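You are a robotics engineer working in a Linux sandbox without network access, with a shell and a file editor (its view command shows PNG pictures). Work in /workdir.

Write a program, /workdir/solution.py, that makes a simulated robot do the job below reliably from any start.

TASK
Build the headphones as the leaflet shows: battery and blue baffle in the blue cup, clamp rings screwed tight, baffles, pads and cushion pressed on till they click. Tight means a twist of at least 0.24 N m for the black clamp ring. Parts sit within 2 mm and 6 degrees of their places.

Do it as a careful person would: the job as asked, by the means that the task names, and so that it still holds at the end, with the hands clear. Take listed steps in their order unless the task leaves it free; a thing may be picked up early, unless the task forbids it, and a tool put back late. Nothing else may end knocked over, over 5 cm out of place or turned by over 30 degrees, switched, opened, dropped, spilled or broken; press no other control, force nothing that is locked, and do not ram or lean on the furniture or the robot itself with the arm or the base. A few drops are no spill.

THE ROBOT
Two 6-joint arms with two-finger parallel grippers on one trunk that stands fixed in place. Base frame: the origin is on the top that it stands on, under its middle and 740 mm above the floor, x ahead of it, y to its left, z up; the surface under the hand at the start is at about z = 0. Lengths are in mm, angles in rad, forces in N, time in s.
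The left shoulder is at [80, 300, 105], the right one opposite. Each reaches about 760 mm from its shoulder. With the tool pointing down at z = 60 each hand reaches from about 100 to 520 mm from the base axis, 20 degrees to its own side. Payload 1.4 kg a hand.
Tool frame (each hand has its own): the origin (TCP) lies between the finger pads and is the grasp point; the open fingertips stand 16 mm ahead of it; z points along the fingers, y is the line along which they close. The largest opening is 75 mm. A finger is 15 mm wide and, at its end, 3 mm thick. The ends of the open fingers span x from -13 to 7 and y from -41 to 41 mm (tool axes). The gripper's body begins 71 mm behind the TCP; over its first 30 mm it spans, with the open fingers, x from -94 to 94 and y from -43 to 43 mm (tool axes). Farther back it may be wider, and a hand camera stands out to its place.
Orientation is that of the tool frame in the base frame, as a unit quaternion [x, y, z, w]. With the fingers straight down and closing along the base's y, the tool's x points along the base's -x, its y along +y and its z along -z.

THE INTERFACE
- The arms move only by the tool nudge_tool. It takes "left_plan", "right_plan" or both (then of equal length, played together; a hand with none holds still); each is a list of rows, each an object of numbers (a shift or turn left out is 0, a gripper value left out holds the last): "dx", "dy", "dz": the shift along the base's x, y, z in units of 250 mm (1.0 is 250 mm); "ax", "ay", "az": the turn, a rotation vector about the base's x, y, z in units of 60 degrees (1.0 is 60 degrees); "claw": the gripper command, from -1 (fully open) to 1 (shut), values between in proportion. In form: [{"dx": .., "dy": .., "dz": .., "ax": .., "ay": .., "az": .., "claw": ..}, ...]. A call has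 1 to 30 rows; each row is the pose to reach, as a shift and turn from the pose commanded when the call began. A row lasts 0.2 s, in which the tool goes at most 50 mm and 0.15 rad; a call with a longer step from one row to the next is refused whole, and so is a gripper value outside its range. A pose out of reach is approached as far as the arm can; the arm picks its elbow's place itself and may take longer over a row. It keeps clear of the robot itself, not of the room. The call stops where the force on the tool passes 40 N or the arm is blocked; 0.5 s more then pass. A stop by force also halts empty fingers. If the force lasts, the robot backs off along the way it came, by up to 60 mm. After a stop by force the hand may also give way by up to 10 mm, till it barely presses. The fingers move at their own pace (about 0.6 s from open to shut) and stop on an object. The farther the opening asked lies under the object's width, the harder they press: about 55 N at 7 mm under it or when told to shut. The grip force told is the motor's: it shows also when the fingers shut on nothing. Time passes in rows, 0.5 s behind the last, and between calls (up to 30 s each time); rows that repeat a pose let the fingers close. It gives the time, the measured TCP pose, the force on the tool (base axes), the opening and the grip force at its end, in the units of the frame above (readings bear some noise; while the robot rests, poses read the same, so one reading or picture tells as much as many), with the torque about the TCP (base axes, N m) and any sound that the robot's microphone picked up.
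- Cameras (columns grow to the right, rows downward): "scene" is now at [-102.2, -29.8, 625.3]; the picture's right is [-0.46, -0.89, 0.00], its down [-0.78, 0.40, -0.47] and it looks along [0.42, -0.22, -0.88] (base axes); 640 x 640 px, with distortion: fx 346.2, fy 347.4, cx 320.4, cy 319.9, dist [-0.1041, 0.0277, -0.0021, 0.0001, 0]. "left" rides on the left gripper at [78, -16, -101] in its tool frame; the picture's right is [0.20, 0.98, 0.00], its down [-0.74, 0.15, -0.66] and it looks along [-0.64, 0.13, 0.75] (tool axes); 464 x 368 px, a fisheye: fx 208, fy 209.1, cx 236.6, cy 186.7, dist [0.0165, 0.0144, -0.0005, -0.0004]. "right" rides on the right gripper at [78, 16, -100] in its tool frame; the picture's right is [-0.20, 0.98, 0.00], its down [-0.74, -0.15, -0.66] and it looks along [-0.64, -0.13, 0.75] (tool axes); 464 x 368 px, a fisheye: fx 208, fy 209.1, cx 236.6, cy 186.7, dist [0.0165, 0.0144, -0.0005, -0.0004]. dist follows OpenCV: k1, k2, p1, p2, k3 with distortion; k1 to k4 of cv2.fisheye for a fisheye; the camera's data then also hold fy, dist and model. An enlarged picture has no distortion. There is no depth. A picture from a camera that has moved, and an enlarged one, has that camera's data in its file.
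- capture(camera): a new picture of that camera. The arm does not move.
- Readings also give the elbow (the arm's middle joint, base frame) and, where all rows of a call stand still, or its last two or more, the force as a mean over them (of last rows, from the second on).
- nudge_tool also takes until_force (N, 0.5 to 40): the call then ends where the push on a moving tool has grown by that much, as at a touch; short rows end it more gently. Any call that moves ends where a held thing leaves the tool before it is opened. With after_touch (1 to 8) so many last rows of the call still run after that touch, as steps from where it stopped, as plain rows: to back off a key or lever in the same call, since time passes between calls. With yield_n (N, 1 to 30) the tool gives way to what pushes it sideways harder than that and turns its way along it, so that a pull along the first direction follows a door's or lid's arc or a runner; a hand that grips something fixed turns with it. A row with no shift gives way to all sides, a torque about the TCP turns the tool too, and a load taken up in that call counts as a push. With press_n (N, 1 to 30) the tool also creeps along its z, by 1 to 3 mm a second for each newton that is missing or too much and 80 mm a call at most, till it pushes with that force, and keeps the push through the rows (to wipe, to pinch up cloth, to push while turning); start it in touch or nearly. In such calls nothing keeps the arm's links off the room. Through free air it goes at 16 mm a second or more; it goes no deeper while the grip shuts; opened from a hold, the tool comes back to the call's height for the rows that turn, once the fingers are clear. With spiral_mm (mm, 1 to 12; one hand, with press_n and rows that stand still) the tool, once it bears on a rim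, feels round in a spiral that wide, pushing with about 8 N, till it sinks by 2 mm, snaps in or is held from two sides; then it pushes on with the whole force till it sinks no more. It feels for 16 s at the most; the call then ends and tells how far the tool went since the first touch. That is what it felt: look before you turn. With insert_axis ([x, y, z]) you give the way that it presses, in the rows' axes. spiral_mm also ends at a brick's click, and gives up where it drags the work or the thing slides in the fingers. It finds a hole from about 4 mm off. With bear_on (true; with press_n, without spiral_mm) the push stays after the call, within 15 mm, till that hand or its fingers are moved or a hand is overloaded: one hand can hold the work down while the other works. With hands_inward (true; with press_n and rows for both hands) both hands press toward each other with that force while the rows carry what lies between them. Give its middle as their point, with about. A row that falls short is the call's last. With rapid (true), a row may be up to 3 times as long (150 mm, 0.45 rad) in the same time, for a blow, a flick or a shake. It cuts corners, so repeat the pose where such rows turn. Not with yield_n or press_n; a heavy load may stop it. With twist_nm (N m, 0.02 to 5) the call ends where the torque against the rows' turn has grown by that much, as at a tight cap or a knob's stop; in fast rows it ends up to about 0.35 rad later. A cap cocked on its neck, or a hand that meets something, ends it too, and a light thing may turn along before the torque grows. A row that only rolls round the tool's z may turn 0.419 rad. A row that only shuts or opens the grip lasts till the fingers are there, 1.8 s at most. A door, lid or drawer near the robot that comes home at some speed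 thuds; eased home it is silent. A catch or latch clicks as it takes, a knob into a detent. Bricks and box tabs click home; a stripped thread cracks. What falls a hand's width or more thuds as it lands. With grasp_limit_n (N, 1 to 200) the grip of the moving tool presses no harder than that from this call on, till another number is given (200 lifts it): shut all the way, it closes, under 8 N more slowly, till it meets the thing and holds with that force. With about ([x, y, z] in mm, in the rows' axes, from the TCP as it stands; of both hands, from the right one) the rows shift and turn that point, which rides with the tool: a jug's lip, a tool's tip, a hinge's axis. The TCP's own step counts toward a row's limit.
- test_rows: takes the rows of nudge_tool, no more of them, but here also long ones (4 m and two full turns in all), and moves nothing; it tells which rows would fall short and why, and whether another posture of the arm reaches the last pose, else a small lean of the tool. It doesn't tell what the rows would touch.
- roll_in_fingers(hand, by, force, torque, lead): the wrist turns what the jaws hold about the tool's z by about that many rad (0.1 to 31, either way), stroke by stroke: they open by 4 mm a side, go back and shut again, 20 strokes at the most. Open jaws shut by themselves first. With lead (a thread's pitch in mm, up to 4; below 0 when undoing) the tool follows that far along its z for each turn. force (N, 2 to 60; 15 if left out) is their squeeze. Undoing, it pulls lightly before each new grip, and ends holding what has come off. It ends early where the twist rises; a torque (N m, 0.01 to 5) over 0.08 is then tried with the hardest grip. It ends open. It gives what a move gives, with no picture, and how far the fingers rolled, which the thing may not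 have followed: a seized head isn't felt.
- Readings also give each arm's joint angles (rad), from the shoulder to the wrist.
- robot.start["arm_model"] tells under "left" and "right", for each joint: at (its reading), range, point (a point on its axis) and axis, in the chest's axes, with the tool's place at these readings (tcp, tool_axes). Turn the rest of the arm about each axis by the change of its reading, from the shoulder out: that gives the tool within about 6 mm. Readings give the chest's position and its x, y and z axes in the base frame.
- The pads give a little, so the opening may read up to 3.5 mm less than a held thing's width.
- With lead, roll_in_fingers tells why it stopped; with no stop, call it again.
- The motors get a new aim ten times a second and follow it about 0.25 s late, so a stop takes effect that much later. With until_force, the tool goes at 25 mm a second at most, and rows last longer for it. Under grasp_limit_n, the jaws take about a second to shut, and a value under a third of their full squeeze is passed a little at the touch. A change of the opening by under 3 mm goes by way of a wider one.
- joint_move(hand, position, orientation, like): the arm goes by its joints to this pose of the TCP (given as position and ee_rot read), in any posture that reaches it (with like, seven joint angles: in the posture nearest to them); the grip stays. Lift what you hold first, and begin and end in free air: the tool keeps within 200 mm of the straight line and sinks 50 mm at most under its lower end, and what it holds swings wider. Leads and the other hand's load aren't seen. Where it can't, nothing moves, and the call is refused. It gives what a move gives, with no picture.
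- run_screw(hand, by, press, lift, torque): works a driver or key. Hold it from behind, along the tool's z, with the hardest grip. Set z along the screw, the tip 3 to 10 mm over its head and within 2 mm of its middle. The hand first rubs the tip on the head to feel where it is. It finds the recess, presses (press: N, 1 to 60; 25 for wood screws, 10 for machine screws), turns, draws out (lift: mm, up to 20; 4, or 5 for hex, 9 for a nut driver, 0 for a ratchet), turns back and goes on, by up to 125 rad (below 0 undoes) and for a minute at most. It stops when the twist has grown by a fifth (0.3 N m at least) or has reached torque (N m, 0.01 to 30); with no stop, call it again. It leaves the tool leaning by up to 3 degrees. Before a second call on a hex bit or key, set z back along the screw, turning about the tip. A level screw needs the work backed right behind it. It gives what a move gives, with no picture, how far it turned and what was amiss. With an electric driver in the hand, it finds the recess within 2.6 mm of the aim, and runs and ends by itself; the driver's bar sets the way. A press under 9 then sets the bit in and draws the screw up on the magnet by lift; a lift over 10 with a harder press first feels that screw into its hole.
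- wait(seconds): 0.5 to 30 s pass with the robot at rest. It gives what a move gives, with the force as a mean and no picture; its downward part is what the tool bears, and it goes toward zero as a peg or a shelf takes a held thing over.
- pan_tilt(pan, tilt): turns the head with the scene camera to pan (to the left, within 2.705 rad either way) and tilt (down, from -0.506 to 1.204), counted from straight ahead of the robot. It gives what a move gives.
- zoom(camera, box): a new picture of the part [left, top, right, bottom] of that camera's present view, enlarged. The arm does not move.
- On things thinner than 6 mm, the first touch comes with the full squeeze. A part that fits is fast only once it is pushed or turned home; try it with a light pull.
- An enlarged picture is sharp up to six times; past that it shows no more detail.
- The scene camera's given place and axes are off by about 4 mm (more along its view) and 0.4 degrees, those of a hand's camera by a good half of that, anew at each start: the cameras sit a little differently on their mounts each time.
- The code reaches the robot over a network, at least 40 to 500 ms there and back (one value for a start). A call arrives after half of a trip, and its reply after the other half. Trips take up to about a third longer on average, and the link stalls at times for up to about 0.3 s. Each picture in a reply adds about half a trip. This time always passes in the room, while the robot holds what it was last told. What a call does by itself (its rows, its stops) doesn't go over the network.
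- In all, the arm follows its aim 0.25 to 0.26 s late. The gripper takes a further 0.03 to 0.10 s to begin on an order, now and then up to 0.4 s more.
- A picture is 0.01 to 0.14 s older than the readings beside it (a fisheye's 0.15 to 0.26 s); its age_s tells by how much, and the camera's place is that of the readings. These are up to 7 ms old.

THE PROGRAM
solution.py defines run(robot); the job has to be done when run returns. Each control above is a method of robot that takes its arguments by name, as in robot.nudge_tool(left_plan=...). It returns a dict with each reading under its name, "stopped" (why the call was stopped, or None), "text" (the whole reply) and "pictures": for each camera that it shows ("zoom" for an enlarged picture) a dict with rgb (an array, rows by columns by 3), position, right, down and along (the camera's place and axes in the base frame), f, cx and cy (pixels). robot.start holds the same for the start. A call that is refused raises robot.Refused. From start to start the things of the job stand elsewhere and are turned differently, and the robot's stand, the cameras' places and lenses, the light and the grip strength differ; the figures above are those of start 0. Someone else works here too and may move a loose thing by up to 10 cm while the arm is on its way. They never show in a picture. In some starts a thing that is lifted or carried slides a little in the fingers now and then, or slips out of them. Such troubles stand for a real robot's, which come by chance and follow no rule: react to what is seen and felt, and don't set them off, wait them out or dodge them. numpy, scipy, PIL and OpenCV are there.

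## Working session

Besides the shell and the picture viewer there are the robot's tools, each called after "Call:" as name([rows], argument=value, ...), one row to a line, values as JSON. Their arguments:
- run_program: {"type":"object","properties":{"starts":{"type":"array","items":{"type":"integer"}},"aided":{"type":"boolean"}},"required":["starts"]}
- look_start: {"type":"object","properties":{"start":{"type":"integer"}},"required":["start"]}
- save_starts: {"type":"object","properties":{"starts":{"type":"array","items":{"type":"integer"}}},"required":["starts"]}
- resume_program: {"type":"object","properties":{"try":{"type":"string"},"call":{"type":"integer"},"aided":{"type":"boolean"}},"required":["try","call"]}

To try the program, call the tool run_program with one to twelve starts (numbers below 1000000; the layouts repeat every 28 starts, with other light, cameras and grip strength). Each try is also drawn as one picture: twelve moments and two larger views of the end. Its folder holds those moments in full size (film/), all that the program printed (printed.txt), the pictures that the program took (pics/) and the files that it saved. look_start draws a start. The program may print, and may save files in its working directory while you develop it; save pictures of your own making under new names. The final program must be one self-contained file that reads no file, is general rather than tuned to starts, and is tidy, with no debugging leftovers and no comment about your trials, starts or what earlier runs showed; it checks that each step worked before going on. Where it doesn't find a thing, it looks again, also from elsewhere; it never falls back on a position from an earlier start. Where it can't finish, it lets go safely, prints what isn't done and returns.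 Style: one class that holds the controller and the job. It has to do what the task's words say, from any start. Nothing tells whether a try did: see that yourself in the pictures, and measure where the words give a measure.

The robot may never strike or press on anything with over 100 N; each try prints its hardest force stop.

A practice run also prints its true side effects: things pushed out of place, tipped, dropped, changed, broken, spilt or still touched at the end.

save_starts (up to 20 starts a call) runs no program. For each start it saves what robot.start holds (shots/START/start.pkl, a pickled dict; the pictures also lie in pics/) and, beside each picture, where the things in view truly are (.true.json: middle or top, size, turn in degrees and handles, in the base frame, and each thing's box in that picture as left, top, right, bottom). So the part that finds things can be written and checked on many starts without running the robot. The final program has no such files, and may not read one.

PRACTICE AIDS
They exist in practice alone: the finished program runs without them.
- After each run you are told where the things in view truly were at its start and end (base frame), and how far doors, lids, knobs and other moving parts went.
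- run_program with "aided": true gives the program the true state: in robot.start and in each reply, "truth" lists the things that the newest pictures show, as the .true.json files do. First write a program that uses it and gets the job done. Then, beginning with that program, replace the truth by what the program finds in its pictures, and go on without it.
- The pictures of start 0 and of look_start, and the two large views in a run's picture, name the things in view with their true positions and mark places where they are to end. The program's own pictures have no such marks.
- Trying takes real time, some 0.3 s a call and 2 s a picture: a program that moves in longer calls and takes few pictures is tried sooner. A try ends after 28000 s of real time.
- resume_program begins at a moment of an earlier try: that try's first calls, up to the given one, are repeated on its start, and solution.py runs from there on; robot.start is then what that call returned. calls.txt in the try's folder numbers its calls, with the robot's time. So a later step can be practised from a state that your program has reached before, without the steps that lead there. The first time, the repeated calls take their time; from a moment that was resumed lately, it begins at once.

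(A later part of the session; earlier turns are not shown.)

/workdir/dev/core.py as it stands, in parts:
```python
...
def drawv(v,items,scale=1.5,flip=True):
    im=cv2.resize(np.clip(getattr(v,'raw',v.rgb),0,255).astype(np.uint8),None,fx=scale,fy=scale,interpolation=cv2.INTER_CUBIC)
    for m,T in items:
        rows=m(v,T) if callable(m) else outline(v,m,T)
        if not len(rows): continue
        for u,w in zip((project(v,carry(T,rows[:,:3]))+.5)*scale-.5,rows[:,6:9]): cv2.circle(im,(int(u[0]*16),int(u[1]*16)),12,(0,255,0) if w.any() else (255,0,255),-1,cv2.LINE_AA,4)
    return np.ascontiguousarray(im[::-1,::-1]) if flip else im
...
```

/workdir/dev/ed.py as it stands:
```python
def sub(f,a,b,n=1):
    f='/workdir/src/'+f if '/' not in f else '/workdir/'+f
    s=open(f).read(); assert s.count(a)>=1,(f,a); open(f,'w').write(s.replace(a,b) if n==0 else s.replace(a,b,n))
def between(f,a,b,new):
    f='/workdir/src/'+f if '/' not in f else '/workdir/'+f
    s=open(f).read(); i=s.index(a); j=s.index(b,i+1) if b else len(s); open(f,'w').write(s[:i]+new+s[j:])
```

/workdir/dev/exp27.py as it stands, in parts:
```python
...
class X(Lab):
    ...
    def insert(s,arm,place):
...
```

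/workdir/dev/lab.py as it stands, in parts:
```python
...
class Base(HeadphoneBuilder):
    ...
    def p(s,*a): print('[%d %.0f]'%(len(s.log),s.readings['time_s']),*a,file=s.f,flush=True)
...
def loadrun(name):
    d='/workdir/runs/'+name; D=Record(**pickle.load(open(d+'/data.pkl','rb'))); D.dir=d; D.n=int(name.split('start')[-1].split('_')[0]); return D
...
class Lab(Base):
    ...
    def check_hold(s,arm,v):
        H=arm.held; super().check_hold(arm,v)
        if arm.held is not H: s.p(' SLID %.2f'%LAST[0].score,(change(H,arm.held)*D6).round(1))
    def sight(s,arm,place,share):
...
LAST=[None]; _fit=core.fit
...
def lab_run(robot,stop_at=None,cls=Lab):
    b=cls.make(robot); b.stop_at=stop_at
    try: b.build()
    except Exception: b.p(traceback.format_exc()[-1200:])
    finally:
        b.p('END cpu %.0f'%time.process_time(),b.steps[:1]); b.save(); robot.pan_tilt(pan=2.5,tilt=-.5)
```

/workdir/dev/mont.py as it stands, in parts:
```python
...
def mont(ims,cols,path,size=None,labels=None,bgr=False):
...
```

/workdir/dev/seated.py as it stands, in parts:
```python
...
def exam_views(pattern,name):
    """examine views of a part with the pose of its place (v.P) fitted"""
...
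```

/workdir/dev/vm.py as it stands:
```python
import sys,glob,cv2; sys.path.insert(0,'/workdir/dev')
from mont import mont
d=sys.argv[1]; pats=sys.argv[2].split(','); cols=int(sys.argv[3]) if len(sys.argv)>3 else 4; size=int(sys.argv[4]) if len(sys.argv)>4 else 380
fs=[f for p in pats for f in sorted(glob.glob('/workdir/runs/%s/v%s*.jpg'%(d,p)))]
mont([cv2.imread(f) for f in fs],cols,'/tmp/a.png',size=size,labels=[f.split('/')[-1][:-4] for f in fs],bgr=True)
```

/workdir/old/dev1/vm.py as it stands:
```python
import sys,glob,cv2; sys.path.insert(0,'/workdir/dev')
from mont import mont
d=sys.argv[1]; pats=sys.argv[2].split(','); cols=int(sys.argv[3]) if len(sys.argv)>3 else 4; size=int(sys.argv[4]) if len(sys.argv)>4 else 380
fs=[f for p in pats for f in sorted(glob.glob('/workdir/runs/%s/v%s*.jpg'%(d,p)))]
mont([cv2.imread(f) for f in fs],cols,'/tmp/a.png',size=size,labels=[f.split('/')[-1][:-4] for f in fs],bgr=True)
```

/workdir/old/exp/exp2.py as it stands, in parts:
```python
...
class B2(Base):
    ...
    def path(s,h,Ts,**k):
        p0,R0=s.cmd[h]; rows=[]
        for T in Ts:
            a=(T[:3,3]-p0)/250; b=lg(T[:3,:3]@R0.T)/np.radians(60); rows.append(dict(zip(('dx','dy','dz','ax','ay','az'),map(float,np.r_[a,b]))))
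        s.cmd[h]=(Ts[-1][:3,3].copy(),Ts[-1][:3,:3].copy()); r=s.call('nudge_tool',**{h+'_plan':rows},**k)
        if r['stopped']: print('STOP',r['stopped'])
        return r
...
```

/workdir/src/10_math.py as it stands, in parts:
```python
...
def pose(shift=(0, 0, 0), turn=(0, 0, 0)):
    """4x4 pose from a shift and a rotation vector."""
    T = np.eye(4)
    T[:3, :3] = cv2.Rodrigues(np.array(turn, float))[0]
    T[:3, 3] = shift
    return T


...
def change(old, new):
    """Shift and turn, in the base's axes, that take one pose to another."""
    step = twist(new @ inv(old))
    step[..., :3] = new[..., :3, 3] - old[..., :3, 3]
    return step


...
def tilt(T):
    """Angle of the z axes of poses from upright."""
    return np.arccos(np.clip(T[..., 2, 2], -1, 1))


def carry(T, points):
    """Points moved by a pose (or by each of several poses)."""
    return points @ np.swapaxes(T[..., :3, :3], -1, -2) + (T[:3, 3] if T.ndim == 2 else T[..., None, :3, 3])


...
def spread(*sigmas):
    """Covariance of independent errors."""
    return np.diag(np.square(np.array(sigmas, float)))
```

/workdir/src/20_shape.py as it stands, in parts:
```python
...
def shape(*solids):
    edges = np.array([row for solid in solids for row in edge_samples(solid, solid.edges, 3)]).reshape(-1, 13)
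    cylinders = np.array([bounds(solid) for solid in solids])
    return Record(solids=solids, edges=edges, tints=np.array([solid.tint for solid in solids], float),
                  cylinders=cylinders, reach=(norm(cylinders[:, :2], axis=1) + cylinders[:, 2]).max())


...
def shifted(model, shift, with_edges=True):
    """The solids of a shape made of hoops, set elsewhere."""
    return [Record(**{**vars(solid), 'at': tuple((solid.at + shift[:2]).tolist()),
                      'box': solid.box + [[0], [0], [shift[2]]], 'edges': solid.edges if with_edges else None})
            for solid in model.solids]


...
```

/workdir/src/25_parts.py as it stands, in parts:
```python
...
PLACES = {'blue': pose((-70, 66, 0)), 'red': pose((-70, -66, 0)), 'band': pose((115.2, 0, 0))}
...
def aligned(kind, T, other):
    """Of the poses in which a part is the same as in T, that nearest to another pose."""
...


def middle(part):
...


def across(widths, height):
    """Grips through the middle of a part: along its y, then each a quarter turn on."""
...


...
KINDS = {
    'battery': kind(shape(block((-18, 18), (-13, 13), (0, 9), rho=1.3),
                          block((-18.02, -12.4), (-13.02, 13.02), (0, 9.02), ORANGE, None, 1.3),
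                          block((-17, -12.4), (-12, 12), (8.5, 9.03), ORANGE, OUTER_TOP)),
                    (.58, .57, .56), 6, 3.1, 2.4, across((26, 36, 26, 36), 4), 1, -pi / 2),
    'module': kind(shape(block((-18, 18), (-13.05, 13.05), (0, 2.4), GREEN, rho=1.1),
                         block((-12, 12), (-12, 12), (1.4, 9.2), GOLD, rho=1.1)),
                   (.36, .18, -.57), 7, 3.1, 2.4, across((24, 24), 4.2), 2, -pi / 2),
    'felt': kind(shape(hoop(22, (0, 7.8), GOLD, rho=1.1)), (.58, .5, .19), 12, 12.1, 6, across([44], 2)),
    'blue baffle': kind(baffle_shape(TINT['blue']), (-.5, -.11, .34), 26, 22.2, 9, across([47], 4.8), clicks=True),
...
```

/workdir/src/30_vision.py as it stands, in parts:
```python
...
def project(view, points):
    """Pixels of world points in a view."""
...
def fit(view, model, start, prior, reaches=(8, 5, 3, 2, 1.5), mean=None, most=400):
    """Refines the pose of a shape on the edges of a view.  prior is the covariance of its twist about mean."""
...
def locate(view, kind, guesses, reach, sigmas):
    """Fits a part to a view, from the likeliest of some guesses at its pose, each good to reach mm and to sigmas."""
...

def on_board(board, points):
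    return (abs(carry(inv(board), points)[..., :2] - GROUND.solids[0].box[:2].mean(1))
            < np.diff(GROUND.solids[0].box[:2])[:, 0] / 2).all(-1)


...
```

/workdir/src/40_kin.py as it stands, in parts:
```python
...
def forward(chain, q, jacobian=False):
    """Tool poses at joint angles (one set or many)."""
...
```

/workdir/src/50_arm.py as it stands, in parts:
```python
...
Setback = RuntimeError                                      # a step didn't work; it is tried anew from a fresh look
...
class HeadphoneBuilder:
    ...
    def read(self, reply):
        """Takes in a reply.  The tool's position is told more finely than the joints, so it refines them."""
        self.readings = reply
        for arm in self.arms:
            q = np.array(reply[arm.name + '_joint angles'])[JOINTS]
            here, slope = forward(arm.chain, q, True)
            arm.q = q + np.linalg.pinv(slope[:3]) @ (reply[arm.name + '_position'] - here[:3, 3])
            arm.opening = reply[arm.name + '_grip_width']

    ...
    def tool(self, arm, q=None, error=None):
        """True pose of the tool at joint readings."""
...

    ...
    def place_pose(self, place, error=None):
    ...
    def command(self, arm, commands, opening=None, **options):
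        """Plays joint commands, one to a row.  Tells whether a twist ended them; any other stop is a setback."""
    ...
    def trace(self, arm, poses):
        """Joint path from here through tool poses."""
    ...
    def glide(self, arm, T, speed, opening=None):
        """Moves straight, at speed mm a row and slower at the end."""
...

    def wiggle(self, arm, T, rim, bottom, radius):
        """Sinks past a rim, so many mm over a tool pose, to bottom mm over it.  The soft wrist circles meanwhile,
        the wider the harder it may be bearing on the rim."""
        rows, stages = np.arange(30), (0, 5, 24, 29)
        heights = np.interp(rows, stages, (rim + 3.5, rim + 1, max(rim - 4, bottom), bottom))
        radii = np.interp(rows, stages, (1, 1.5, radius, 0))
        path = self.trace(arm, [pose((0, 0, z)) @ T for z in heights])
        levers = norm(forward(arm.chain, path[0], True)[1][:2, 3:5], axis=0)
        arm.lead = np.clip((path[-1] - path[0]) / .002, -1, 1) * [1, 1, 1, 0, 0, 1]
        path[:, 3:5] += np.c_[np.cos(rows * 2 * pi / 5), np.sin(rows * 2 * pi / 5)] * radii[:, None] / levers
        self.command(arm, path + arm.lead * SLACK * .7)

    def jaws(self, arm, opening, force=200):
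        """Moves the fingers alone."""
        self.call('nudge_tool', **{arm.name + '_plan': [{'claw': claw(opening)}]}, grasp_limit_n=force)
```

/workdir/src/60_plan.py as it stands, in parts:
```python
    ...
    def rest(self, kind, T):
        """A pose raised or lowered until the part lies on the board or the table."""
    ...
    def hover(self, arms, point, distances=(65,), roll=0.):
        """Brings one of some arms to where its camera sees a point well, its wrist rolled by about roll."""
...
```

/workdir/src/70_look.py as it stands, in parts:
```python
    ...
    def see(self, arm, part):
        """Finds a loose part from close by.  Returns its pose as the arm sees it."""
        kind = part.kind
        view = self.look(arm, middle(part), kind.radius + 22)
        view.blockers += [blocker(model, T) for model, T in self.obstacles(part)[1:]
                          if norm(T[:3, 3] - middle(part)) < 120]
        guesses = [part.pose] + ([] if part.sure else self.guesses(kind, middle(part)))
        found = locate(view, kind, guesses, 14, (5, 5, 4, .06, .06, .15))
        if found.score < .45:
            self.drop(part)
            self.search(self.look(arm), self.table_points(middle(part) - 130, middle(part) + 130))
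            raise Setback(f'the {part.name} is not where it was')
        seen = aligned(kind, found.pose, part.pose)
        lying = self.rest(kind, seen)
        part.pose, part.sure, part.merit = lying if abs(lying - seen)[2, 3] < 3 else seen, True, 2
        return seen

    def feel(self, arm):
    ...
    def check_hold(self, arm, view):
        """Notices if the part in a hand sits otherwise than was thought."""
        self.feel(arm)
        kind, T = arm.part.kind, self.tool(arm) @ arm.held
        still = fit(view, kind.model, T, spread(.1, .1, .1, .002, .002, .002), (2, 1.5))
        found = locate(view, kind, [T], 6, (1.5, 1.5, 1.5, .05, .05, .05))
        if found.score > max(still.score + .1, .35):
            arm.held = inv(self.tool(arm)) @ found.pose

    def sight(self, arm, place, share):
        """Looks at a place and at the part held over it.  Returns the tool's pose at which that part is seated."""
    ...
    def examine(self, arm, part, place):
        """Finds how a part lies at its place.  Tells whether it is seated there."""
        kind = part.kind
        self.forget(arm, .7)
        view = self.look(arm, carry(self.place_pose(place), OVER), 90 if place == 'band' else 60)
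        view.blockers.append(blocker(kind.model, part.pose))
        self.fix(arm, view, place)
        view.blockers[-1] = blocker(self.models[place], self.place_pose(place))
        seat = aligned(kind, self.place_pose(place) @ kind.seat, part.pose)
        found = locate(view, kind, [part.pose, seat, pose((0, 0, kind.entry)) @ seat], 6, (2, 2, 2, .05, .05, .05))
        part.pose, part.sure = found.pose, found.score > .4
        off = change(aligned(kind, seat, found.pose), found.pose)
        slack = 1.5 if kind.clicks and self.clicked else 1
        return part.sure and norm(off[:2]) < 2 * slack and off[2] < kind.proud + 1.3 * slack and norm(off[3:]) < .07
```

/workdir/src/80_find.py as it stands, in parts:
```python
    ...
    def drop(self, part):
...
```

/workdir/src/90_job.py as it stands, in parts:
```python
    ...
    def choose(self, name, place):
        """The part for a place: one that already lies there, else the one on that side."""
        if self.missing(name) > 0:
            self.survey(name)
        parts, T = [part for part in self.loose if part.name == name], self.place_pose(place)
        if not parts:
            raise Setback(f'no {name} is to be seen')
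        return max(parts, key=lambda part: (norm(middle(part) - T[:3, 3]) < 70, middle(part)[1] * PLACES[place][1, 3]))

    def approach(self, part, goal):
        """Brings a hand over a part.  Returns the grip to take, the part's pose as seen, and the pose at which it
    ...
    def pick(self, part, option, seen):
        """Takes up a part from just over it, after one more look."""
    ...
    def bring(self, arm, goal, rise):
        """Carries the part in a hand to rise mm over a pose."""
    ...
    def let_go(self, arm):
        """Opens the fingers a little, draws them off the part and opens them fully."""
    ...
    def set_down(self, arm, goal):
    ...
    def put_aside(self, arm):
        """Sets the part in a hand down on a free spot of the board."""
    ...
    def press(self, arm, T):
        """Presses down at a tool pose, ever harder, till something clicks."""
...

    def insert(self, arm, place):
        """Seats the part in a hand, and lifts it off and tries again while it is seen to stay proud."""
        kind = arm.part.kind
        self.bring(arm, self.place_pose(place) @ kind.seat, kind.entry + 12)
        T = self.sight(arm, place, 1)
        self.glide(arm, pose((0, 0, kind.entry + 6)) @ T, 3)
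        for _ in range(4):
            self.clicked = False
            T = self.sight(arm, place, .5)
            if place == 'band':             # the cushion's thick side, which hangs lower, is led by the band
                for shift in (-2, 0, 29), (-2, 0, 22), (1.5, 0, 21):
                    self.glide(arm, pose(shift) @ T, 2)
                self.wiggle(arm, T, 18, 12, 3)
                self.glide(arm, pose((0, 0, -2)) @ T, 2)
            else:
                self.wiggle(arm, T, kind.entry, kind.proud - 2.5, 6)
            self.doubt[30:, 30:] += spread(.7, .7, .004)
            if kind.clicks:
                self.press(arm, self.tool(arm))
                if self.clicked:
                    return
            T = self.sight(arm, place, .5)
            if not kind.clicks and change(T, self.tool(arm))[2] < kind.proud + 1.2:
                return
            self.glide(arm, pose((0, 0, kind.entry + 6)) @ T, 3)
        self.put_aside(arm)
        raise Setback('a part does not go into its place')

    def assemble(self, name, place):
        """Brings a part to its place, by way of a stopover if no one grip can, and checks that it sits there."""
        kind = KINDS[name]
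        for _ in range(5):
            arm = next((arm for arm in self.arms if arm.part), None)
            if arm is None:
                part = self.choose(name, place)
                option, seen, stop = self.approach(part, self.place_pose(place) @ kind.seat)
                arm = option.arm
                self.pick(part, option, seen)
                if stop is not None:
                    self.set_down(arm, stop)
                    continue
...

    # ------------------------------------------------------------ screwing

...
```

Call:
run_program(starts=[46,48,41,53], aided=true)

```text
start 46: the program ran to its end; ended at 855 s after 468 calls; force stops 0; side effects: none; picture: runs/027_start46/film.png
truly, at the start (base frame, mm): pouch battery middle [228.0, -85.0, 17.0], turned -86.0 degrees; radio module middle [116.0, -111.0, 5.0], turned 56.0 degrees; felt disc middle [178.0, -229.0, 12.0], turned -105.0 degrees; gold driver middle [276.0, 149.0, 20.0], turned 146.0 degrees; steel grille middle [308.0, 53.0, 19.0], turned -90.0 degrees; felt disc middle [436.0, -515.0, 16.0], turned 24.0 degrees; gold driver middle [134.0, -491.0, 8.0], turned 161.0 degrees; steel grille middle [308.0, -523.0, 19.0], turned -90.0 degrees; blue baffle middle [138.0, -9.0, 6.0], turned 54.0 degrees; black clamp ring middle [360.0, 147.0, 20.0], turned 139.0 degrees; brown ear pad middle [434.0, -45.0, 27.0], turned -90.0 degrees; red baffle middle [238.0, -634.0, 18.0], turned 163.0 degrees; black clamp ring middle [437.0, -607.0, 20.0], turned 82.0 degrees; brown ear pad middle [427.0, -412.0, 27.0], turned -1.0 degrees; headband cushion middle [499.0, -598.0, 28.0], turned 94.0 degrees; headphone frame middle [358.0, -235.0, 28.0], turned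 -90.0 degrees
truly, at the end (base frame, mm): radio module middle [286.0, -303.0, 20.0], turned -91.0 degrees; felt disc middle [178.0, -229.0, 12.0], turned -105.0 degrees; gold driver middle [276.0, 149.0, 20.0], turned 146.0 degrees; steel grille middle [308.0, 53.0, 19.0], turned -90.0 degrees; felt disc middle [436.0, -515.0, 16.0], turned 24.0 degrees; gold driver middle [134.0, -491.0, 8.0], turned 161.0 degrees; steel grille middle [308.0, -523.0, 19.0], turned -90.0 degrees; blue baffle middle [138.0, -9.0, 6.0], turned 54.0 degrees; black clamp ring middle [360.0, 147.0, 20.0], turned 139.0 degrees; brown ear pad middle [434.0, -45.0, 27.0], turned -90.0 degrees; red baffle middle [238.0, -634.0, 18.0], turned 163.0 degrees; black clamp ring middle [437.0, -607.0, 20.0], turned 82.0 degrees; brown ear pad middle [427.0, -412.0, 27.0], turned -1.0 degrees; headband cushion middle [499.0, -598.0, 28.0], turned 94.0 degrees; headphone frame middle [356.0, -237.0, 28.0], turned -90.0 degrees; grey work board middle [350.0, -235.0, 16.0], turned -90.0 degrees
Gave up, as stop_at.  Not done: felt (red), felt (blue), blue baffle (blue), red baffle (red), driver (red), driver (blue), grille (blue), grille (red), ring (red), screw (red), ring (blue), screw (blue), pad (blue), pad (red), cushion (band)

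start 48: the program ran to its end; ended at 790 s after 407 calls; force stops 0; side effects: none; picture: runs/027_start48/film.png
truly, at the start (base frame, mm): pouch battery middle [228.0, 115.0, 17.0], turned -86.0 degrees; radio module middle [111.0, -11.0, 5.0], turned 155.0 degrees; felt disc middle [232.0, 191.0, 16.0], turned -90.0 degrees; gold driver middle [144.0, 96.0, 8.0], turned 135.0 degrees; steel grille middle [308.0, 253.0, 19.0], turned -90.0 degrees; felt disc middle [360.0, -450.0, 11.0], turned 141.0 degrees; steel grille middle [308.0, -323.0, 19.0], turned -90.0 degrees; blue baffle middle [318.0, 153.0, 18.0], turned -90.0 degrees; black clamp ring middle [248.0, 342.0, 20.0], turned -85.0 degrees; brown ear pad middle [434.0, 155.0, 27.0], turned -90.0 degrees; red baffle middle [318.0, -223.0, 18.0], turned -90.0 degrees; black clamp ring middle [388.0, -367.0, 20.0], turned -115.0 degrees; brown ear pad middle [425.0, -239.0, 27.0], turned 0.0 degrees; headband cushion middle [472.0, -372.0, 28.0], turned 118.0 degrees; headphone frame middle [358.0, -35.0, 28.0], turned -90.0 degrees; grey work board middle [350.0, -35.0, 16.0], turned -90.0 degrees
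truly, at the end (base frame, mm): radio module middle [286.0, -102.0, 20.0], turned 91.0 degrees; felt disc middle [360.0, -450.0, 11.0], turned 141.0 degrees; gold driver middle [159.0, -394.0, 8.0], turned -68.0 degrees; steel grille middle [308.0, -323.0, 19.0], turned -90.0 degrees; brown ear pad middle [434.0, 155.0, 27.0], turned -90.0 degrees; red baffle middle [318.0, -223.0, 18.0], turned -90.0 degrees; black clamp ring middle [388.0, -367.0, 20.0], turned -115.0 degrees; brown ear pad middle [425.0, -239.0, 27.0], turned 0.0 degrees; headband cushion middle [472.0, -372.0, 28.0], turned 118.0 degrees
Gave up, as stop_at.  Not done: felt (red), felt (blue), blue baffle (blue), red baffle (red), driver (red), driver (blue), grille (blue), grille (red), ring (red), screw (red), ring (blue), screw (blue), pad (blue), pad (red), cushion (band)

start 41: the program ran to its end; ended at 738 s after 406 calls; force stops 0; side effects: none; picture: runs/027_start41/film.png
truly, at the start (base frame, mm): pouch battery middle [228.0, 215.0, 17.0], turned -86.0 degrees; radio module middle [140.0, 129.0, 5.0], turned -147.0 degrees; felt disc middle [419.0, 453.0, 16.0], turned 153.0 degrees; steel grille middle [308.0, 353.0, 19.0], turned -90.0 degrees; felt disc middle [276.0, -128.0, 16.0], turned 148.0 degrees; gold driver middle [168.0, 32.0, 8.0], turned -15.0 degrees; steel grille middle [308.0, -223.0, 19.0], turned -90.0 degrees; blue baffle middle [318.0, 253.0, 18.0], turned -90.0 degrees; black clamp ring middle [158.0, 208.0, 8.0], turned 53.0 degrees; brown ear pad middle [434.0, 255.0, 27.0], turned -90.0 degrees; red baffle middle [596.0, -258.0, 6.0], turned -63.0 degrees; black clamp ring middle [174.0, -131.0, 15.0], turned 45.0 degrees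; brown ear pad middle [434.0, -125.0, 27.0], turned -90.0 degrees; headband cushion middle [441.0, -294.0, 28.0], turned -100.0 degrees; headphone frame middle [358.0, 65.0, 28.0], turned -90.0 degrees; grey work board middle [350.0, 65.0, 16.0], turned -90.0 degrees
truly, at the end (base frame, mm): radio module middle [288.0, -2.0, 20.0], turned -90.0 degrees; felt disc middle [276.0, -128.0, 16.0], turned 148.0 degrees; steel grille middle [308.0, -223.0, 19.0], turned -90.0 degrees; red baffle middle [596.0, -258.0, 6.0], turned -63.0 degrees; black clamp ring middle [174.0, -131.0, 15.0], turned 45.0 degrees; brown ear pad middle [434.0, -125.0, 27.0], turned -90.0 degrees; headband cushion middle [441.0, -294.0, 28.0], turned -100.0 degrees
Gave up, as stop_at.  Not done: felt (red), felt (blue), blue baffle (blue), red baffle (red), driver (red), driver (blue), grille (blue), grille (red), ring (red), screw (red), ring (blue), screw (blue), pad (blue), pad (red), cushion (band)

start 53: the program ran to its end; ended at 575 s after 322 calls; force stops 0; side effects: none; picture: runs/027_start53/film.png
truly, at the start (base frame, mm): pouch battery middle [228.0, 315.0, 17.0], turned -86.0 degrees; radio module middle [143.0, 38.0, 5.0], turned 129.0 degrees; felt disc middle [100.0, 153.0, 4.0], turned -40.0 degrees; gold driver middle [204.0, 518.0, 20.0], turned 28.0 degrees; steel grille middle [308.0, 453.0, 19.0], turned -90.0 degrees; felt disc middle [378.0, -253.0, 10.0], turned -71.0 degrees; gold driver middle [461.0, -151.0, 20.0], turned -109.0 degrees; steel grille middle [308.0, -123.0, 19.0], turned -90.0 degrees; blue baffle middle [318.0, 353.0, 18.0], turned -90.0 degrees; black clamp ring middle [427.0, 452.0, 20.0], turned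 120.0 degrees; brown ear pad middle [434.0, 355.0, 27.0], turned -90.0 degrees; red baffle middle [87.0, -126.0, 6.0], turned 142.0 degrees; black clamp ring middle [249.0, -214.0, 20.0], turned -77.0 degrees; brown ear pad middle [431.0, -9.0, 27.0], turned -91.0 degrees; headband cushion middle [569.0, -123.0, 16.0], turned 11.0 degrees; headphone frame middle [358.0, 165.0, 28.0], turned -90.0 degrees
truly, at the end (base frame, mm): pouch battery middle [286.0, 232.0, 20.0], turned -89.0 degrees; radio module middle [287.0, 100.0, 20.0], turned 90.0 degrees; steel grille middle [308.0, 453.0, 19.0], turned -90.0 degrees; felt disc middle [378.0, -253.0, 10.0], turned -71.0 degrees; gold driver middle [461.0, -151.0, 20.0], turned -109.0 degrees; steel grille middle [308.0, -123.0, 19.0], turned -90.0 degrees; blue baffle middle [255.0, 355.0, 18.0], turned -92.0 degrees; black clamp ring middle [427.0, 452.0, 20.0], turned 120.0 degrees; brown ear pad middle [434.0, 355.0, 27.0], turned -90.0 degrees; black clamp ring middle [249.0, -214.0, 20.0], turned -77.0 degrees; brown ear pad middle [431.0, -9.0, 27.0], turned -91.0 degrees; headband cushion middle [569.0, -123.0, 16.0], turned 11.0 degrees; headphone frame middle [356.0, 166.0, 28.0], turned -90.0 degrees
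Gave up, as stop_at.  Not done: felt (red), felt (blue), blue baffle (blue), red baffle (red), driver (red), driver (blue), grille (blue), grille (red), ring (red), screw (red), ring (blue), screw (blue), pad (blue), pad (red), cushion (band)
```

```bash
cd /workdir; for n in 46 48 41 53; do grep -h "RES\|SETBACK\|EXAMINE\|Error" runs/027_start$n/log.txt | cut -d' ' -f3- | sed 's/RES //; s/, /,/g' | sort | awk '{k=$1" "$2; $1="";$2=""; a[k]=a[k] $0} END{for(k in a) print k, a[k]}' | sort; done | cut -c1-260
```

```text
EXAMINE battery   True 0.82 [ 0.1 -0.1 -0.3 -0.5 0.8 0.4] [([286.0,-171.0,20.0],0)]
EXAMINE module   True 0.74 [ 0.2 0.1 -0.5 -0.1 1.2 0.4] [([286.0,-303.0,20.0],0)]
SETBACK the   battery has moved ['pick']
battery 0   [[-0.1,-0.1,2.6],[-0.6,-1.3,3.5],[-0.3,1.1,2.4],[-0.2,0.3,1.4]]  [[-0.2,0.4,1.4],[-0.1,0.3,2.3],[-0.0,0.1,2.4],[-0.5,-1.3,3.5]]  [[-0.3,0.6,1.7],[0.2,-0.1,2.7],[-0.3,0.5,1.8],[-0.1,0.4,1.7]]
battery 1   [[-0.4,-1.5,3.5],[-0.3,0.7,1.4],[-0.1,0.8,1.4],[-0.4,0.7,1.4]]  [[-3.0,0.7,3.8],[-0.1,0.5,1.6],[-0.1,0.3,1.1]]  [[-3.7,-0.7,3.7],[-0.1,0.8,1.5],[-0.2,0.6,1.4],[2.4,-0.2,3.7]]
battery 2   [[-0.2,0.5,1.2]]  [[-0.3,0.9,1.8],[-0.4,0.8,1.7],[-0.9,-1.4,3.9],[-0.3,0.9,1.7]]  [[-3.7,-0.6,3.6],[-0.1,0.8,1.4]]
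battery 3   [[-0.2,0.6,1.4]]  [[-0.4,0.5,1.7],[-0.3,0.6,1.7],[-0.3,0.5,1.7],[-0.2,0.4,1.7]]  [[-0.4,0.7,1.5],[-0.4,0.5,1.5],[-0.2,0.5,1.5],[-0.4,0.5,1.4]]
module 0   [[-1.2,0.3,2.5],[0.4,-0.2,1.4]]  [[0.3,-0.1,-0.3]]  [[0.4,0.1,1.3]]
module 1   [[-2.1,0.0,2.6],[-1.8,0.1,2.5],[0.4,0.1,-0.1]]  [[-2.6,-0.3,2.3],[0.3,-0.1,-0.1]]  [[-2.6,-0.5,2.5],[0.3,-0.1,-0.1]]
module 2   [[-1.9,-0.7,2.4],[-1.2,-0.2,2.4],[0.3,0.0,-0.1]]  [[-2.0,-0.4,2.3],[-1.6,0.8,2.4],[0.4,0.0,-0.1]]  [[-2.1,-0.2,2.5],[-1.2,0.4,2.4],[0.3,-0.0,-0.2]]
module 3   [[-1.5,-0.4,2.4],[0.3,-0.1,-0.2]]  [[0.3,-0.1,-0.1]]  [[0.4,-0.1,-0.3]]
EXAMINE battery   True 0.98 [ 0.4 -0.3 -0.9 -2. -0.3 -0.3] [([287.0,31.0,20.0],0)]
EXAMINE module   True 0.59 [ 0.2 0.2 -0.6 -0.1 0.7 -0.9] [([286.0,-102.0,20.0],0)]
SETBACK the   module is not where it was ['approach','approach','see']
battery 0   [[-0.2,-0.1,0.7]]  [[0.1,0.5,-0.0]]  [[0.2,-0.1,-0.1]]
battery 1   [[-0.2,-0.2,0.7]]  [[-1.8,0.9,1.8],[-0.2,-0.2,0.1]]  [[-2.0,2.0,1.8],[0.1,-0.9,1.8],[0.2,-0.6,0.1]]
battery 2   [[-0.0,0.1,0.0]]  [[-1.9,1.9,1.8],[-0.2,-0.2,0.1]]  [[-2.0,1.3,2.7],[1.5,-1.0,3.6],[-0.3,-0.2,0.6]]
battery 3   [[-0.1,-0.0,-0.0]]  [[-0.4,0.4,0.6]]  [[0.2,0.2,-0.1]]
module 0   [[-0.2,-0.8,1.8],[0.2,0.2,-0.0]]  [[-0.3,-0.1,-0.0]]  [[-1.3,0.8,2.6],[0.2,0.1,0.0]]
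module 1   [[-1.7,0.3,2.6],[0.0,0.0,0.1]]  [[-1.8,0.3,2.6],[0.5,-0.3,0.0]]  [[-1.9,0.6,2.5],[-0.1,0.2,0.1]]
module 2   [[-2.3,1.0,2.5],[0.3,0.3,0.1]]  [[-2.4,1.2,2.5],[0.3,0.1,0.1]]  [[-2.7,-0.6,2.8],[1.3,1.7,2.7],[-0.0,-0.2,0.1]]
module 3   [[-1.1,1.7,2.5],[0.2,0.1,0.0]]  [[0.2,-0.0,0.2]]  [[0.3,0.2,0.0]]
EXAMINE battery   True 0.84 [ 0.2 0.6 -0.3 0.4 -0. 0.1] [([287.0,129.0,20.0],0)]
EXAMINE module   True 0.86 [ 0.5 0.1 -0.4 -0.7 -0.3 -1.1] [([288.0,-2.0,20.0],0)]
battery 0   [[1.4,0.2,3.1],[2.7,0.7,3.2],[-0.6,0.8,3.1],[0.7,-0.7,3.2]]  [[3.4,-0.2,3.0],[0.4,1.6,3.1],[-1.0,0.5,3.1],[-0.8,-3.0,3.0]]  [[3.4,0.0,3.0],[0.5,0.5,3.1],[-1.1,0.5,3.1],[0.3,-0.1,3.2]]
battery 1   [[2.2,-1.0,2.9],[0.7,1.2,3.1],[-0.8,1.5,3.0],[0.6,-0.1,3.1]]  [[2.4,0.4,3.1],[0.5,1.0,3.0],[-1.1,0.1,3.0],[1.3,-1.1,3.0]]  [[2.5,0.8,3.1],[0.2,1.4,3.0],[0.3,-1.1,3.0],[-0.0,-0.9,3.0]]
battery 2   [[3.2,0.2,3.0],[0.6,1.3,3.1],[-0.3,1.2,3.0],[0.7,0.2,3.1]]  [[3.7,1.5,3.1],[0.9,1.6,3.1],[-0.8,-1.3,3.1],[0.9,-1.9,3.1]]  [[3.8,-0.7,3.0],[0.6,1.9,3.1],[0.6,1.2,3.1],[-0.8,-1.7,3.1]]
battery 3   [[2.1,1.9,3.1],[1.3,2.0,3.1],[1.2,-1.9,3.1],[0.2,0.6,3.1]]  [[2.7,1.4,3.1],[1.2,1.3,3.1],[0.8,-0.1,3.1],[-0.5,-1.3,3.1]]  [[3.1,1.8,3.1],[1.5,1.1,3.1],[-0.0,-0.1,3.1],[-0.1,-0.2,3.1]]
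module 0   [[-0.0,0.0,0.9]]  [[0.4,-0.2,-0.2]]  [[0.6,-0.2,0.3]]
module 1   [[-3.1,-0.4,2.7],[0.7,-0.4,-0.3]]  [[0.2,-0.1,-0.2]]  [[0.5,-0.4,-0.3]]
module 2   [[-1.7,1.7,1.9],[0.4,-0.3,-0.3]]  [[-2.1,1.3,1.7],[0.5,-0.3,-0.3]]  [[-2.8,1.8,2.4],[0.5,-0.2,-0.1]]
module 3   [[0.4,-0.2,-0.4]]  [[0.5,-0.3,-0.6]]  [[0.7,-0.5,-0.4]]
EXAMINE battery   True 0.97 [ 0.2 -0.2 -0.8 -1.8 -0.4 -0. ] [([286.0,232.0,20.0],0)]
EXAMINE module   True 0.84 [ 0. -0.4 -0.4 0.4 -1.4 -1. ] [([287.0,100.0,20.0],0)]
battery 0   [[-0.0,0.0,0.5]]  [[-0.1,0.3,0.4]]  [[0.0,0.3,0.4]]
battery 1   [[-0.0,0.2,0.5]]  [[-0.1,0.2,0.5]]  [[0.1,0.2,0.5]]
battery 2   [[-0.0,-0.0,0.4]]  [[-0.1,0.1,0.4]]  [[-1.6,2.1,2.5],[0.2,-2.2,3.5],[-0.0,-1.7,3.4],[-0.9,2.9,2.5]]
battery 3   [[-0.0,0.2,0.4]]  [[-0.1,0.2,0.5]]  [[-0.1,0.2,0.5]]
module 0   [[-0.8,0.5,1.3]]  [[-0.9,-0.1,1.3]]  [[0.3,-0.2,0.4]]
module 1   [[-1.5,0.4,1.3]]  [[-1.6,0.4,1.4],[0.3,-0.4,0.3]]  [[-2.1,1.2,1.4],[0.4,-0.4,0.3]]
module 2   [[-2.3,1.7,1.3]]  [[-2.4,1.7,1.3]]  [[0.3,-0.3,0.3]]
module 3   [[-0.9,1.5,1.4]]  [[0.2,-0.2,0.4]]  [[0.5,-0.5,0.5]]
```

```bash
cd /workdir; dev/lg 027_start41 ' fix .* True' 150 | sed -n '/STEP assemble battery/,$p' | head -14; dev/lg 027_start46 ' fix .* True' 150 | sed -n '/STEP assemble battery/,$p' | grep -v ' off\|RES' | head -12; ls runs/027_start41/v*held* runs/027_start46/v*held*
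```

```text
[65 117] STEP assemble battery blue cpu 21
[72 135] see battery left 0.83 [-0.9 -3.6 -3.1 -3.6 2.1 -3 ] tilt 3 dz -4.0
[79 154] see battery right 0.96 [-0.3 6.3 6.2 4 -1.1 2.8] tilt 1 dz 3.1
[79 154] option right cost 11.3 pick 5.9 pitch 0.60 at [235 226 20.] stop None
[81 155] see battery right 0.94 [2.1 -0.1 0.9 1 0 -0.3] tilt 2 dz 3.7
[87 161] held 1.00 [-2.3 0 -2.6 0.4 1.1 0.2] 24.5
[90 163] SLID 1.00 [0.3 -0.2 -0.2 0.2 -1 0.7]
[90 163] off [0.1 -1.3 15.1 0.8 0.4 -0.9]
[92 165] off [1.3 -2.2 6.4 -0.4 0 -0.5]
[94 169] off [1.9 1.4 2.9 0.5 -0.4 -0.2]
[97 176] off [-0.7 1.2 3.1 0.8 -0.2 -0 ]
[100 182] off [-1.7 0 3 0.5 0 0.1]
[103 188] off [0.4 0.4 3.1 0.8 -0.1 0.1]
[103 188] RES battery 1 [[2.2, -1, 2.9], [0.7, 1.2, 3.1], [-0.8, 1.5, 3], [0.6, -0.1, 3.1]]
[74 139] STEP assemble battery blue cpu 24
[78 150] see battery right 0.84 [-1.9 3.3 0.9 -2 -1.7 1.5] tilt 4 dz 0.6
[78 150] option right cost 1.6 pick 0.1 pitch 0.00 at [228 -85 18.] stop None
[80 152] see battery right 0.82 [0.2 -0.2 1.2 4.5 -0.7 -0.1] tilt 1 dz 2.2
[80 152] SETBACK the battery has moved ['pick']
[86 161] see battery right 0.82 [2.6 -0.6 1.6 0.2 0.7 -0.1] tilt 1 dz 1.7
[86 161] option right cost 1.6 pick 0.1 pitch 0.00 at [231 -86 17.] stop None
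[88 162] see battery right 0.82 [-0.6 0 1.3 0.3 0.2 0.1] tilt 1 dz 1.2
[93 168] held 0.75 [0.4 0.5 -2.2 0.4 0.7 0.1] 35.0
[154 289] SLID 0.81 [-0.1 -0 0.5 -0.2 -0.8 -0.4]
[166 307] SLID 0.92 [0.1 -0 -0.3 -0 0.2 0.3]
[263 485] EXAMINE battery True 0.82 [0.1 -0.1 -0.3 -0.5 0.8 0.4] [([286, -171, 20], 0)]
runs/027_start41/v087_held.jpg
runs/027_start41/v299_held.jpg
runs/027_start46/v093_held.jpg
runs/027_start46/v337_held.jpg
```

```bash
cd /workdir && cat > /tmp/a.py <<'E'
import sys,re; sys.path.insert(0,'/workdir/dev')
from lab import *
out={}
for d in sorted(glob.glob('/workdir/runs/02[67]*')):
    D=loadrun(os.path.basename(d)); L=open(d+'/log.txt').read().split('\n')
    for k,l in enumerate(L):
        if ' held ' in l:
            i=int(l[1:].split()[0]); m=[m for m in D.views if m['i']==i][0]
            v=[float(x) for x in re.findall(r'-?\d+\.\d*',l.split('held')[1])]
            prev=[x for x in D.views if x['i']<i][-1]
            calls=[len(list(e['k'].values())[0]) for e in D.log[prev['i']:i-1]]
            out.setdefault(m['tag'],[]).append((v[1:4],calls))
for k,v in out.items():
    a=np.array([x[0] for x in v]); print(k,len(a),a.mean(0),a.std(0))
    if k in('battery','module'): print('  ',' '.join('%.1f/%.1f(%d)'%(x[0][0],x[0][2],len(x[1])-3) for x in v))
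E
python3 /tmp/a.py; python3 dev/vm.py 027_start41 072,079,081,087,103 5 330
```

```text
battery 10 [-0.08  0.09 -1.01] [0.93 0.16 0.85]
   0.0/-1.2(0) -0.3/-1.4(1) 0.0/-0.3(2) 0.1/-0.5(0) -0.1/-1.1(2) 1.6/-0.6(1) -2.3/-2.6(2) 0.4/-2.2(1) -0.6/-0.6(1) 0.4/0.4(1)
module 13 [ 0.08  0.06 -1.01] [0.88 0.09 0.85]
   -0.3/-0.8(1) -0.7/-2.3(2) -1.9/-2.9(0) 1.1/-1.5(2) 0.4/-0.4(1) -0.7/0.3(2) 0.7/-1.0(2) -0.7/-1.7(0) 1.4/-0.2(2) 0.4/-0.4(1) 0.8/-0.7(1) 0.5/-1.0(1) 0.1/-0.5(1)
felt 14 [ 0.07 -0.03 -0.75] [0.91 0.14 1.03]
blue baffle 5 [-0.2  -0.04 -0.46] [0.69 0.05 0.39]
red baffle 6 [ 0.42  0.   -0.38] [0.83 0.   0.48]
driver 36 [-0.47  0.05 -0.63] [1.15 0.32 1.17]
grille 4 [ 0.62 -0.05 -0.5 ] [0.68 0.05 0.52]
```

View /tmp/a.png

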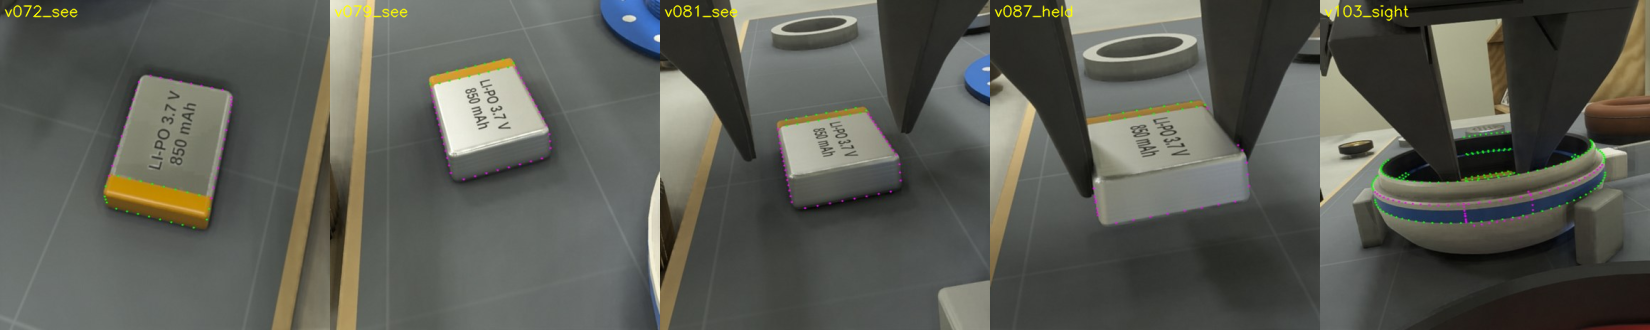

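```bash
cd /workdir && python3 - <<'E'
import sys; sys.path.insert(0,'dev')
from ed import *
sub('25_parts.py','across((26, 36, 26, 36), 4)','across((26, 36, 26, 36), 5)')
sub('25_parts.py','across((24, 24), 4.2)','across((24, 24), 5.2)')
sub('25_parts.py','across([44], 2)','across([44], 3)')
sub('30_vision.py','''def on_board(''','''def favour(view, kind, found, T, sigmas):
    """The fit of a part that keeps within sigmas of a pose to be expected, unless the fit found is clearly better."""
    bound = fit(view, kind.model, T, spread(*sigmas), (6, 4, 3, 2, 1.5))
    return bound if bound.score > found.score - .1 else found


def levelled(kind, T):
    """The pose of a part turned about its middle till it lies flat."""
    return pose(carry(T, kind.middle)) @ yaw(np.arctan2(T[1, 0] - T[0, 1], T[0, 0] + T[1, 1])) @ pose(-kind.middle)


def on_board(''')
between('50_arm.py','    def wiggle','    def jaws','''    def wiggle(self, arm, T, top, bottom):
        """Sinks slowly from top to bottom mm over a tool pose while the soft wrist circles, less so at the end.
        That shakes off much of the joints' friction, and lets a part find its way past a rim."""
        heights = np.arange(top, bottom, -.3)
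        angles, radii = np.arange(len(heights)) * 2 * pi / 5, np.interp(heights - bottom, (3.5, 5), (1, 2.2))
        path = self.trace(arm, [pose((0, 0, z)) @ T for z in heights])
        levers = norm(forward(arm.chain, path[0], True)[1][:2, 3:5], axis=0)
        arm.lead = np.clip((path[-1] - path[0]) / .002, -1, 1) * [1, 1, 1, 0, 0, 1]
        path[:, 3:5] += np.c_[np.cos(angles), np.sin(angles)] * radii[:, None] / levers
        self.command(arm, path + arm.lead * SLACK * .4)

''')
sub('70_look.py','''        seen = aligned(kind, found.pose, part.pose)
        lying = self.rest(kind, seen)
        part.pose, part.sure, part.merit = lying if abs(lying - seen)[2, 3] < 3 else seen, True, 2
        return seen
''','''        if tilt(found.pose) < .1:
            found = favour(view, kind, found, levelled(kind, found.pose), (5, 5, 5, .003, .003, .05))
        seen = aligned(kind, found.pose, part.pose)
        lying = self.rest(kind, seen)
        propped = (seen - lying)[2, 3] > 10 or any(self.lies_at(part, place) for place in PLACES)
        part.pose, part.sure, part.merit = seen if propped else lying, True, 2
        return seen

    def lies_at(self, part, place):
        return norm((middle(part) - self.place_pose(place)[:3, 3])[:2]) < 35
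''')
sub('70_look.py','''        still = fit(view, kind.model, T, spread(.1, .1, .1, .002, .002, .002), (2, 1.5))
        found = locate(view, kind, [T], 6, (1.5, 1.5, 1.5, .05, .05, .05))
        if found.score > max(still.score + .1, .35):
''','''        found = locate(view, kind, [T], 6, (1.5, 1.5, 1.5, .05, .05, .05))
        if found.score > .35 and favour(view, kind, found, T, (.1, .1, .1, .002, .002, .002)) is found:
''')
between('70_look.py','        seat = aligned(kind, self.place_pose(place) @ kind.seat, part.pose)',None,'''        seat = aligned(kind, self.place_pose(place) @ kind.seat @ pose((0, 0, kind.proud)), part.pose)
        found = locate(view, kind, [part.pose, seat, pose((0, 0, kind.entry)) @ seat], 6, (2, 2, 2, .05, .05, .05))
        found = favour(view, kind, found, seat, (1, 1, .05, .002, .002, .02))
        part.pose, part.sure = found.pose, found.score > .4
        off = change(aligned(kind, seat, found.pose), found.pose)
        slack = 1.5 if kind.clicks and self.clicked else 1
        return part.sure and norm(off[:2]) < 1.7 * slack and off[2] < 1.2 * slack and norm(off[3:]) < .06 * slack
''')
between('90_job.py','    def insert','    # ------------------------------------------------------------ screwing','''    def insert(self, arm, place):
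        """Seats the part in a hand.  While it is seen to stay proud or aside, lifts it and allows for that drift."""
        kind, drift = arm.part.kind, np.zeros(3)
        self.bring(arm, self.place_pose(place) @ kind.seat, kind.entry + 12)
        self.glide(arm, pose((0, 0, kind.entry + 6)) @ self.sight(arm, place, 1), 3)
        T = self.sight(arm, place, .5)
        for tolerance in 1.1, 1.2, 1.3, 1.5, 1.7:
            self.clicked, T = False, pose(-drift) @ T
            if place == 'band':             # the cushion's thick side, which hangs lower, is led by the band
                for shift in (-2, 0, 29), (-2, 0, 22), (1.5, 0, 21):
                    self.glide(arm, pose(shift) @ T, 2)
                self.wiggle(arm, T, 21, 12)
                self.glide(arm, pose((0, 0, -2)) @ T, 2)
            else:
                self.wiggle(arm, T, kind.entry + 3.5, kind.proud - 3)
            self.doubt[30:, 30:] += spread(.7, .7, .004)
            if kind.clicks:
                self.press(arm, self.tool(arm))
                if self.clicked:
                    return
            T = self.sight(arm, place, .5)
            off = change(T @ arm.held, self.tool(arm) @ arm.held)[:3]
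            if not kind.clicks and max(norm(off[:2]), off[2] - kind.proud) < tolerance:
                return
            drift = np.clip(drift + off * [.7, .7, 0], -2.5, 2.5)
            self.glide(arm, pose((0, 0, kind.entry + 6) - drift) @ T, 3)
        self.put_aside(arm)
        raise Setback('a part does not go into its place')

    def assemble(self, name, place):
        """Brings a part to its place, by way of a stopover if no one grip can, and checks that it sits there."""
        kind = KINDS[name]
        for _ in range(5):
            arm = next((arm for arm in self.arms if arm.part), None)
            if arm is None:
                part = self.choose(name, place)
                if self.lies_at(part, place) and self.examine(self.hover(self.arms, middle(part)), part, place):
                    break
                option, seen, stop = self.approach(part, self.place_pose(place) @ kind.seat)
                arm = option.arm
                self.pick(part, option, seen)
                if stop is not None:
                    self.set_down(arm, stop)
                    continue
            self.insert(arm, place)
            part = self.let_go(arm)
            if self.examine(arm, part, place):
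                break
        else:
            raise Setback(f'the {name} does not get to its place')
        self.drop(part)
        if place != 'band' and kind.seat[2, 3] > 20:
            seated = shifted(kind.model, kind.seat[:3, 3], kind.clicks)
            self.models[place] = shape(*self.models[place].solids, *seated)

''')
sub('90_job.py',"key=lambda part: (norm(middle(part) - T[:3, 3]) < 70, middle(part)[1] * PLACES[place][1, 3]))","key=lambda part: (self.lies_at(part, place), middle(part)[1] * PLACES[place][1, 3]))")
sub('90_job.py',"parts, T = [part for part in self.loose if part.name == name], self.place_pose(place)","parts = [part for part in self.loose if part.name == name]")
sub('90_job.py','''        for arm in self.arms:
            if arm.part and abs(''','''        for part in self.loose:
            part.sure = False
        for arm in self.arms:
            if arm.part and abs(''')
sub('dev/lab.py',"if arm.held is not H: s.p(' SLID %.2f'%LAST[0].score,","if arm.held is not H: s.p(' SLID',")
E
cat > solution.py <<'E'
import os,sys; os.environ['OMP_NUM_THREADS']=os.environ['OPENBLAS_NUM_THREADS']='1'; sys.path.insert(0,'/workdir/dev')
from lab import lab_run
def run(robot): lab_run(robot)
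E
cp solution.py dev/stub.py
cat > /tmp/a.py <<'E'
import sys; sys.path.insert(0,'/workdir/dev')
from seated import *
for name in 'battery','module','felt','driver','blue baffle':
    K=KINDS[name]; o=[]
    for v in exam_views('02[67]*',name)[:12]:
        seats=[v.T@yaw(a) for a in ([0] if K.symmetry!=2 else [0])]
        r=[]
        for dz,dx in (0,0),(-2.4,0),(-2.4,1.5):
            seat=pose((dx,0,dz))@v.T
            f=locate(v,K,[seat,pose((0,0,K.entry))@seat],6,(2,2,2,.05,.05,.05)); g=favour(v,K,f,seat,(1,1,.05,.002,.002,.02)); off=change(aligned(K,seat,g.pose),g.pose)
            ok=g.score>.4 and norm(off[:2])<1.7 and off[2]<1.2 and norm(off[3:])<.06
            r.append(('B' if g is not f else 'f')+('+' if ok else '-'))
            if not dz: r[-1]+='%.2f/%.1f '%(g.score,norm(off[:2]))
        o.append(''.join(r))
    print(name,' | '.join(o))
E
python3 /tmp/a.py
```

```text
battery f+0.88/0.5 B+B+ | f+0.73/1.2 f+f+ | f+0.72/0.1 B+B- | f+0.76/0.2 B+B- | f+0.89/0.2 f+f+ | f+0.95/0.5 f+f+ | B+0.82/0.2 B-B- | B+0.83/0.1 f-f- | f+1.00/0.5 f+f- | f+0.99/0.3 f-f-
module B+0.43/0.2 B-B+ | f+0.77/0.6 B+B+ | B+0.62/0.2 B+B+ | B+0.70/0.3 B+B+ | B+0.53/0.4 B-B+ | B+0.45/0.2 B-B+ | B+0.70/0.5 B+B+ | B+0.73/0.2 B+B+ | f+0.71/1.5 B-B+ | B+0.74/0.3 B+B-
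felt B-0.86/1.8 f-f- | B-0.70/2.0 f-f- | B+0.73/1.5 f-f- | B+0.89/1.3 f-f- | B-0.80/1.9 f-f- | B+0.86/1.2 f-f- | B-0.83/1.9 f-f- | B-0.79/2.1 f-f- | B+0.91/0.9 f-f- | B+0.59/1.0 f-f- | B+0.94/1.5 f-f- | B+0.79/0.9 f-f-
driver B+0.98/0.3 f-f- | B+1.00/0.5 f-f- | B+0.95/0.2 f-f- | B+0.98/0.4 f-f- | B+0.95/0.3 f-f- | B+1.00/0.4 f-f- | B+1.00/0.3 f-f- | B+0.95/0.4 f-f- | B+1.00/0.1 f-f- | B+1.00/0.4 f-f- | B+0.95/0.1 f-f- | B+0.95/0.2 f-f-
blue baffle B+0.85/0.0 f-f- | B+0.82/0.0 f-f- | B+0.80/0.1 f-f- | B+0.86/0.0 f-f- | B+0.83/0.0 f-f-
```

```bash
cd /workdir && cat > /tmp/a.py <<'E'
import sys; sys.path.insert(0,'/workdir/dev')
from seated import *
ims=[]
for name in 'battery','module':
    K=KINDS[name]; C=exam_views('02[67]*',name)
    for v in C[0],C[1],C[2],C[8]:
        T=fit(v,K.model,v.T,spread(.4,.4,.05,.002,.002,.02),(4,3,2,1.5)).pose
        c=project(v,carry(T,K.middle)).round().astype(int); h=int(27*v.lens['f']/norm(v.T[:3,3]-v.pose[:3,3])); ims.append(cv2.resize(drawv(v,[(K.model,T)],2,False)[2*(c[1]-h):2*(c[1]+h),2*(c[0]-h):2*(c[0]+h)][::-1,::-1],(380,380),interpolation=cv2.INTER_CUBIC))
mont(ims,4,'/tmp/a.png',size=380)
E
rm -f /tmp/a.png; python3 /tmp/a.py
```

```text
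(no output)
```

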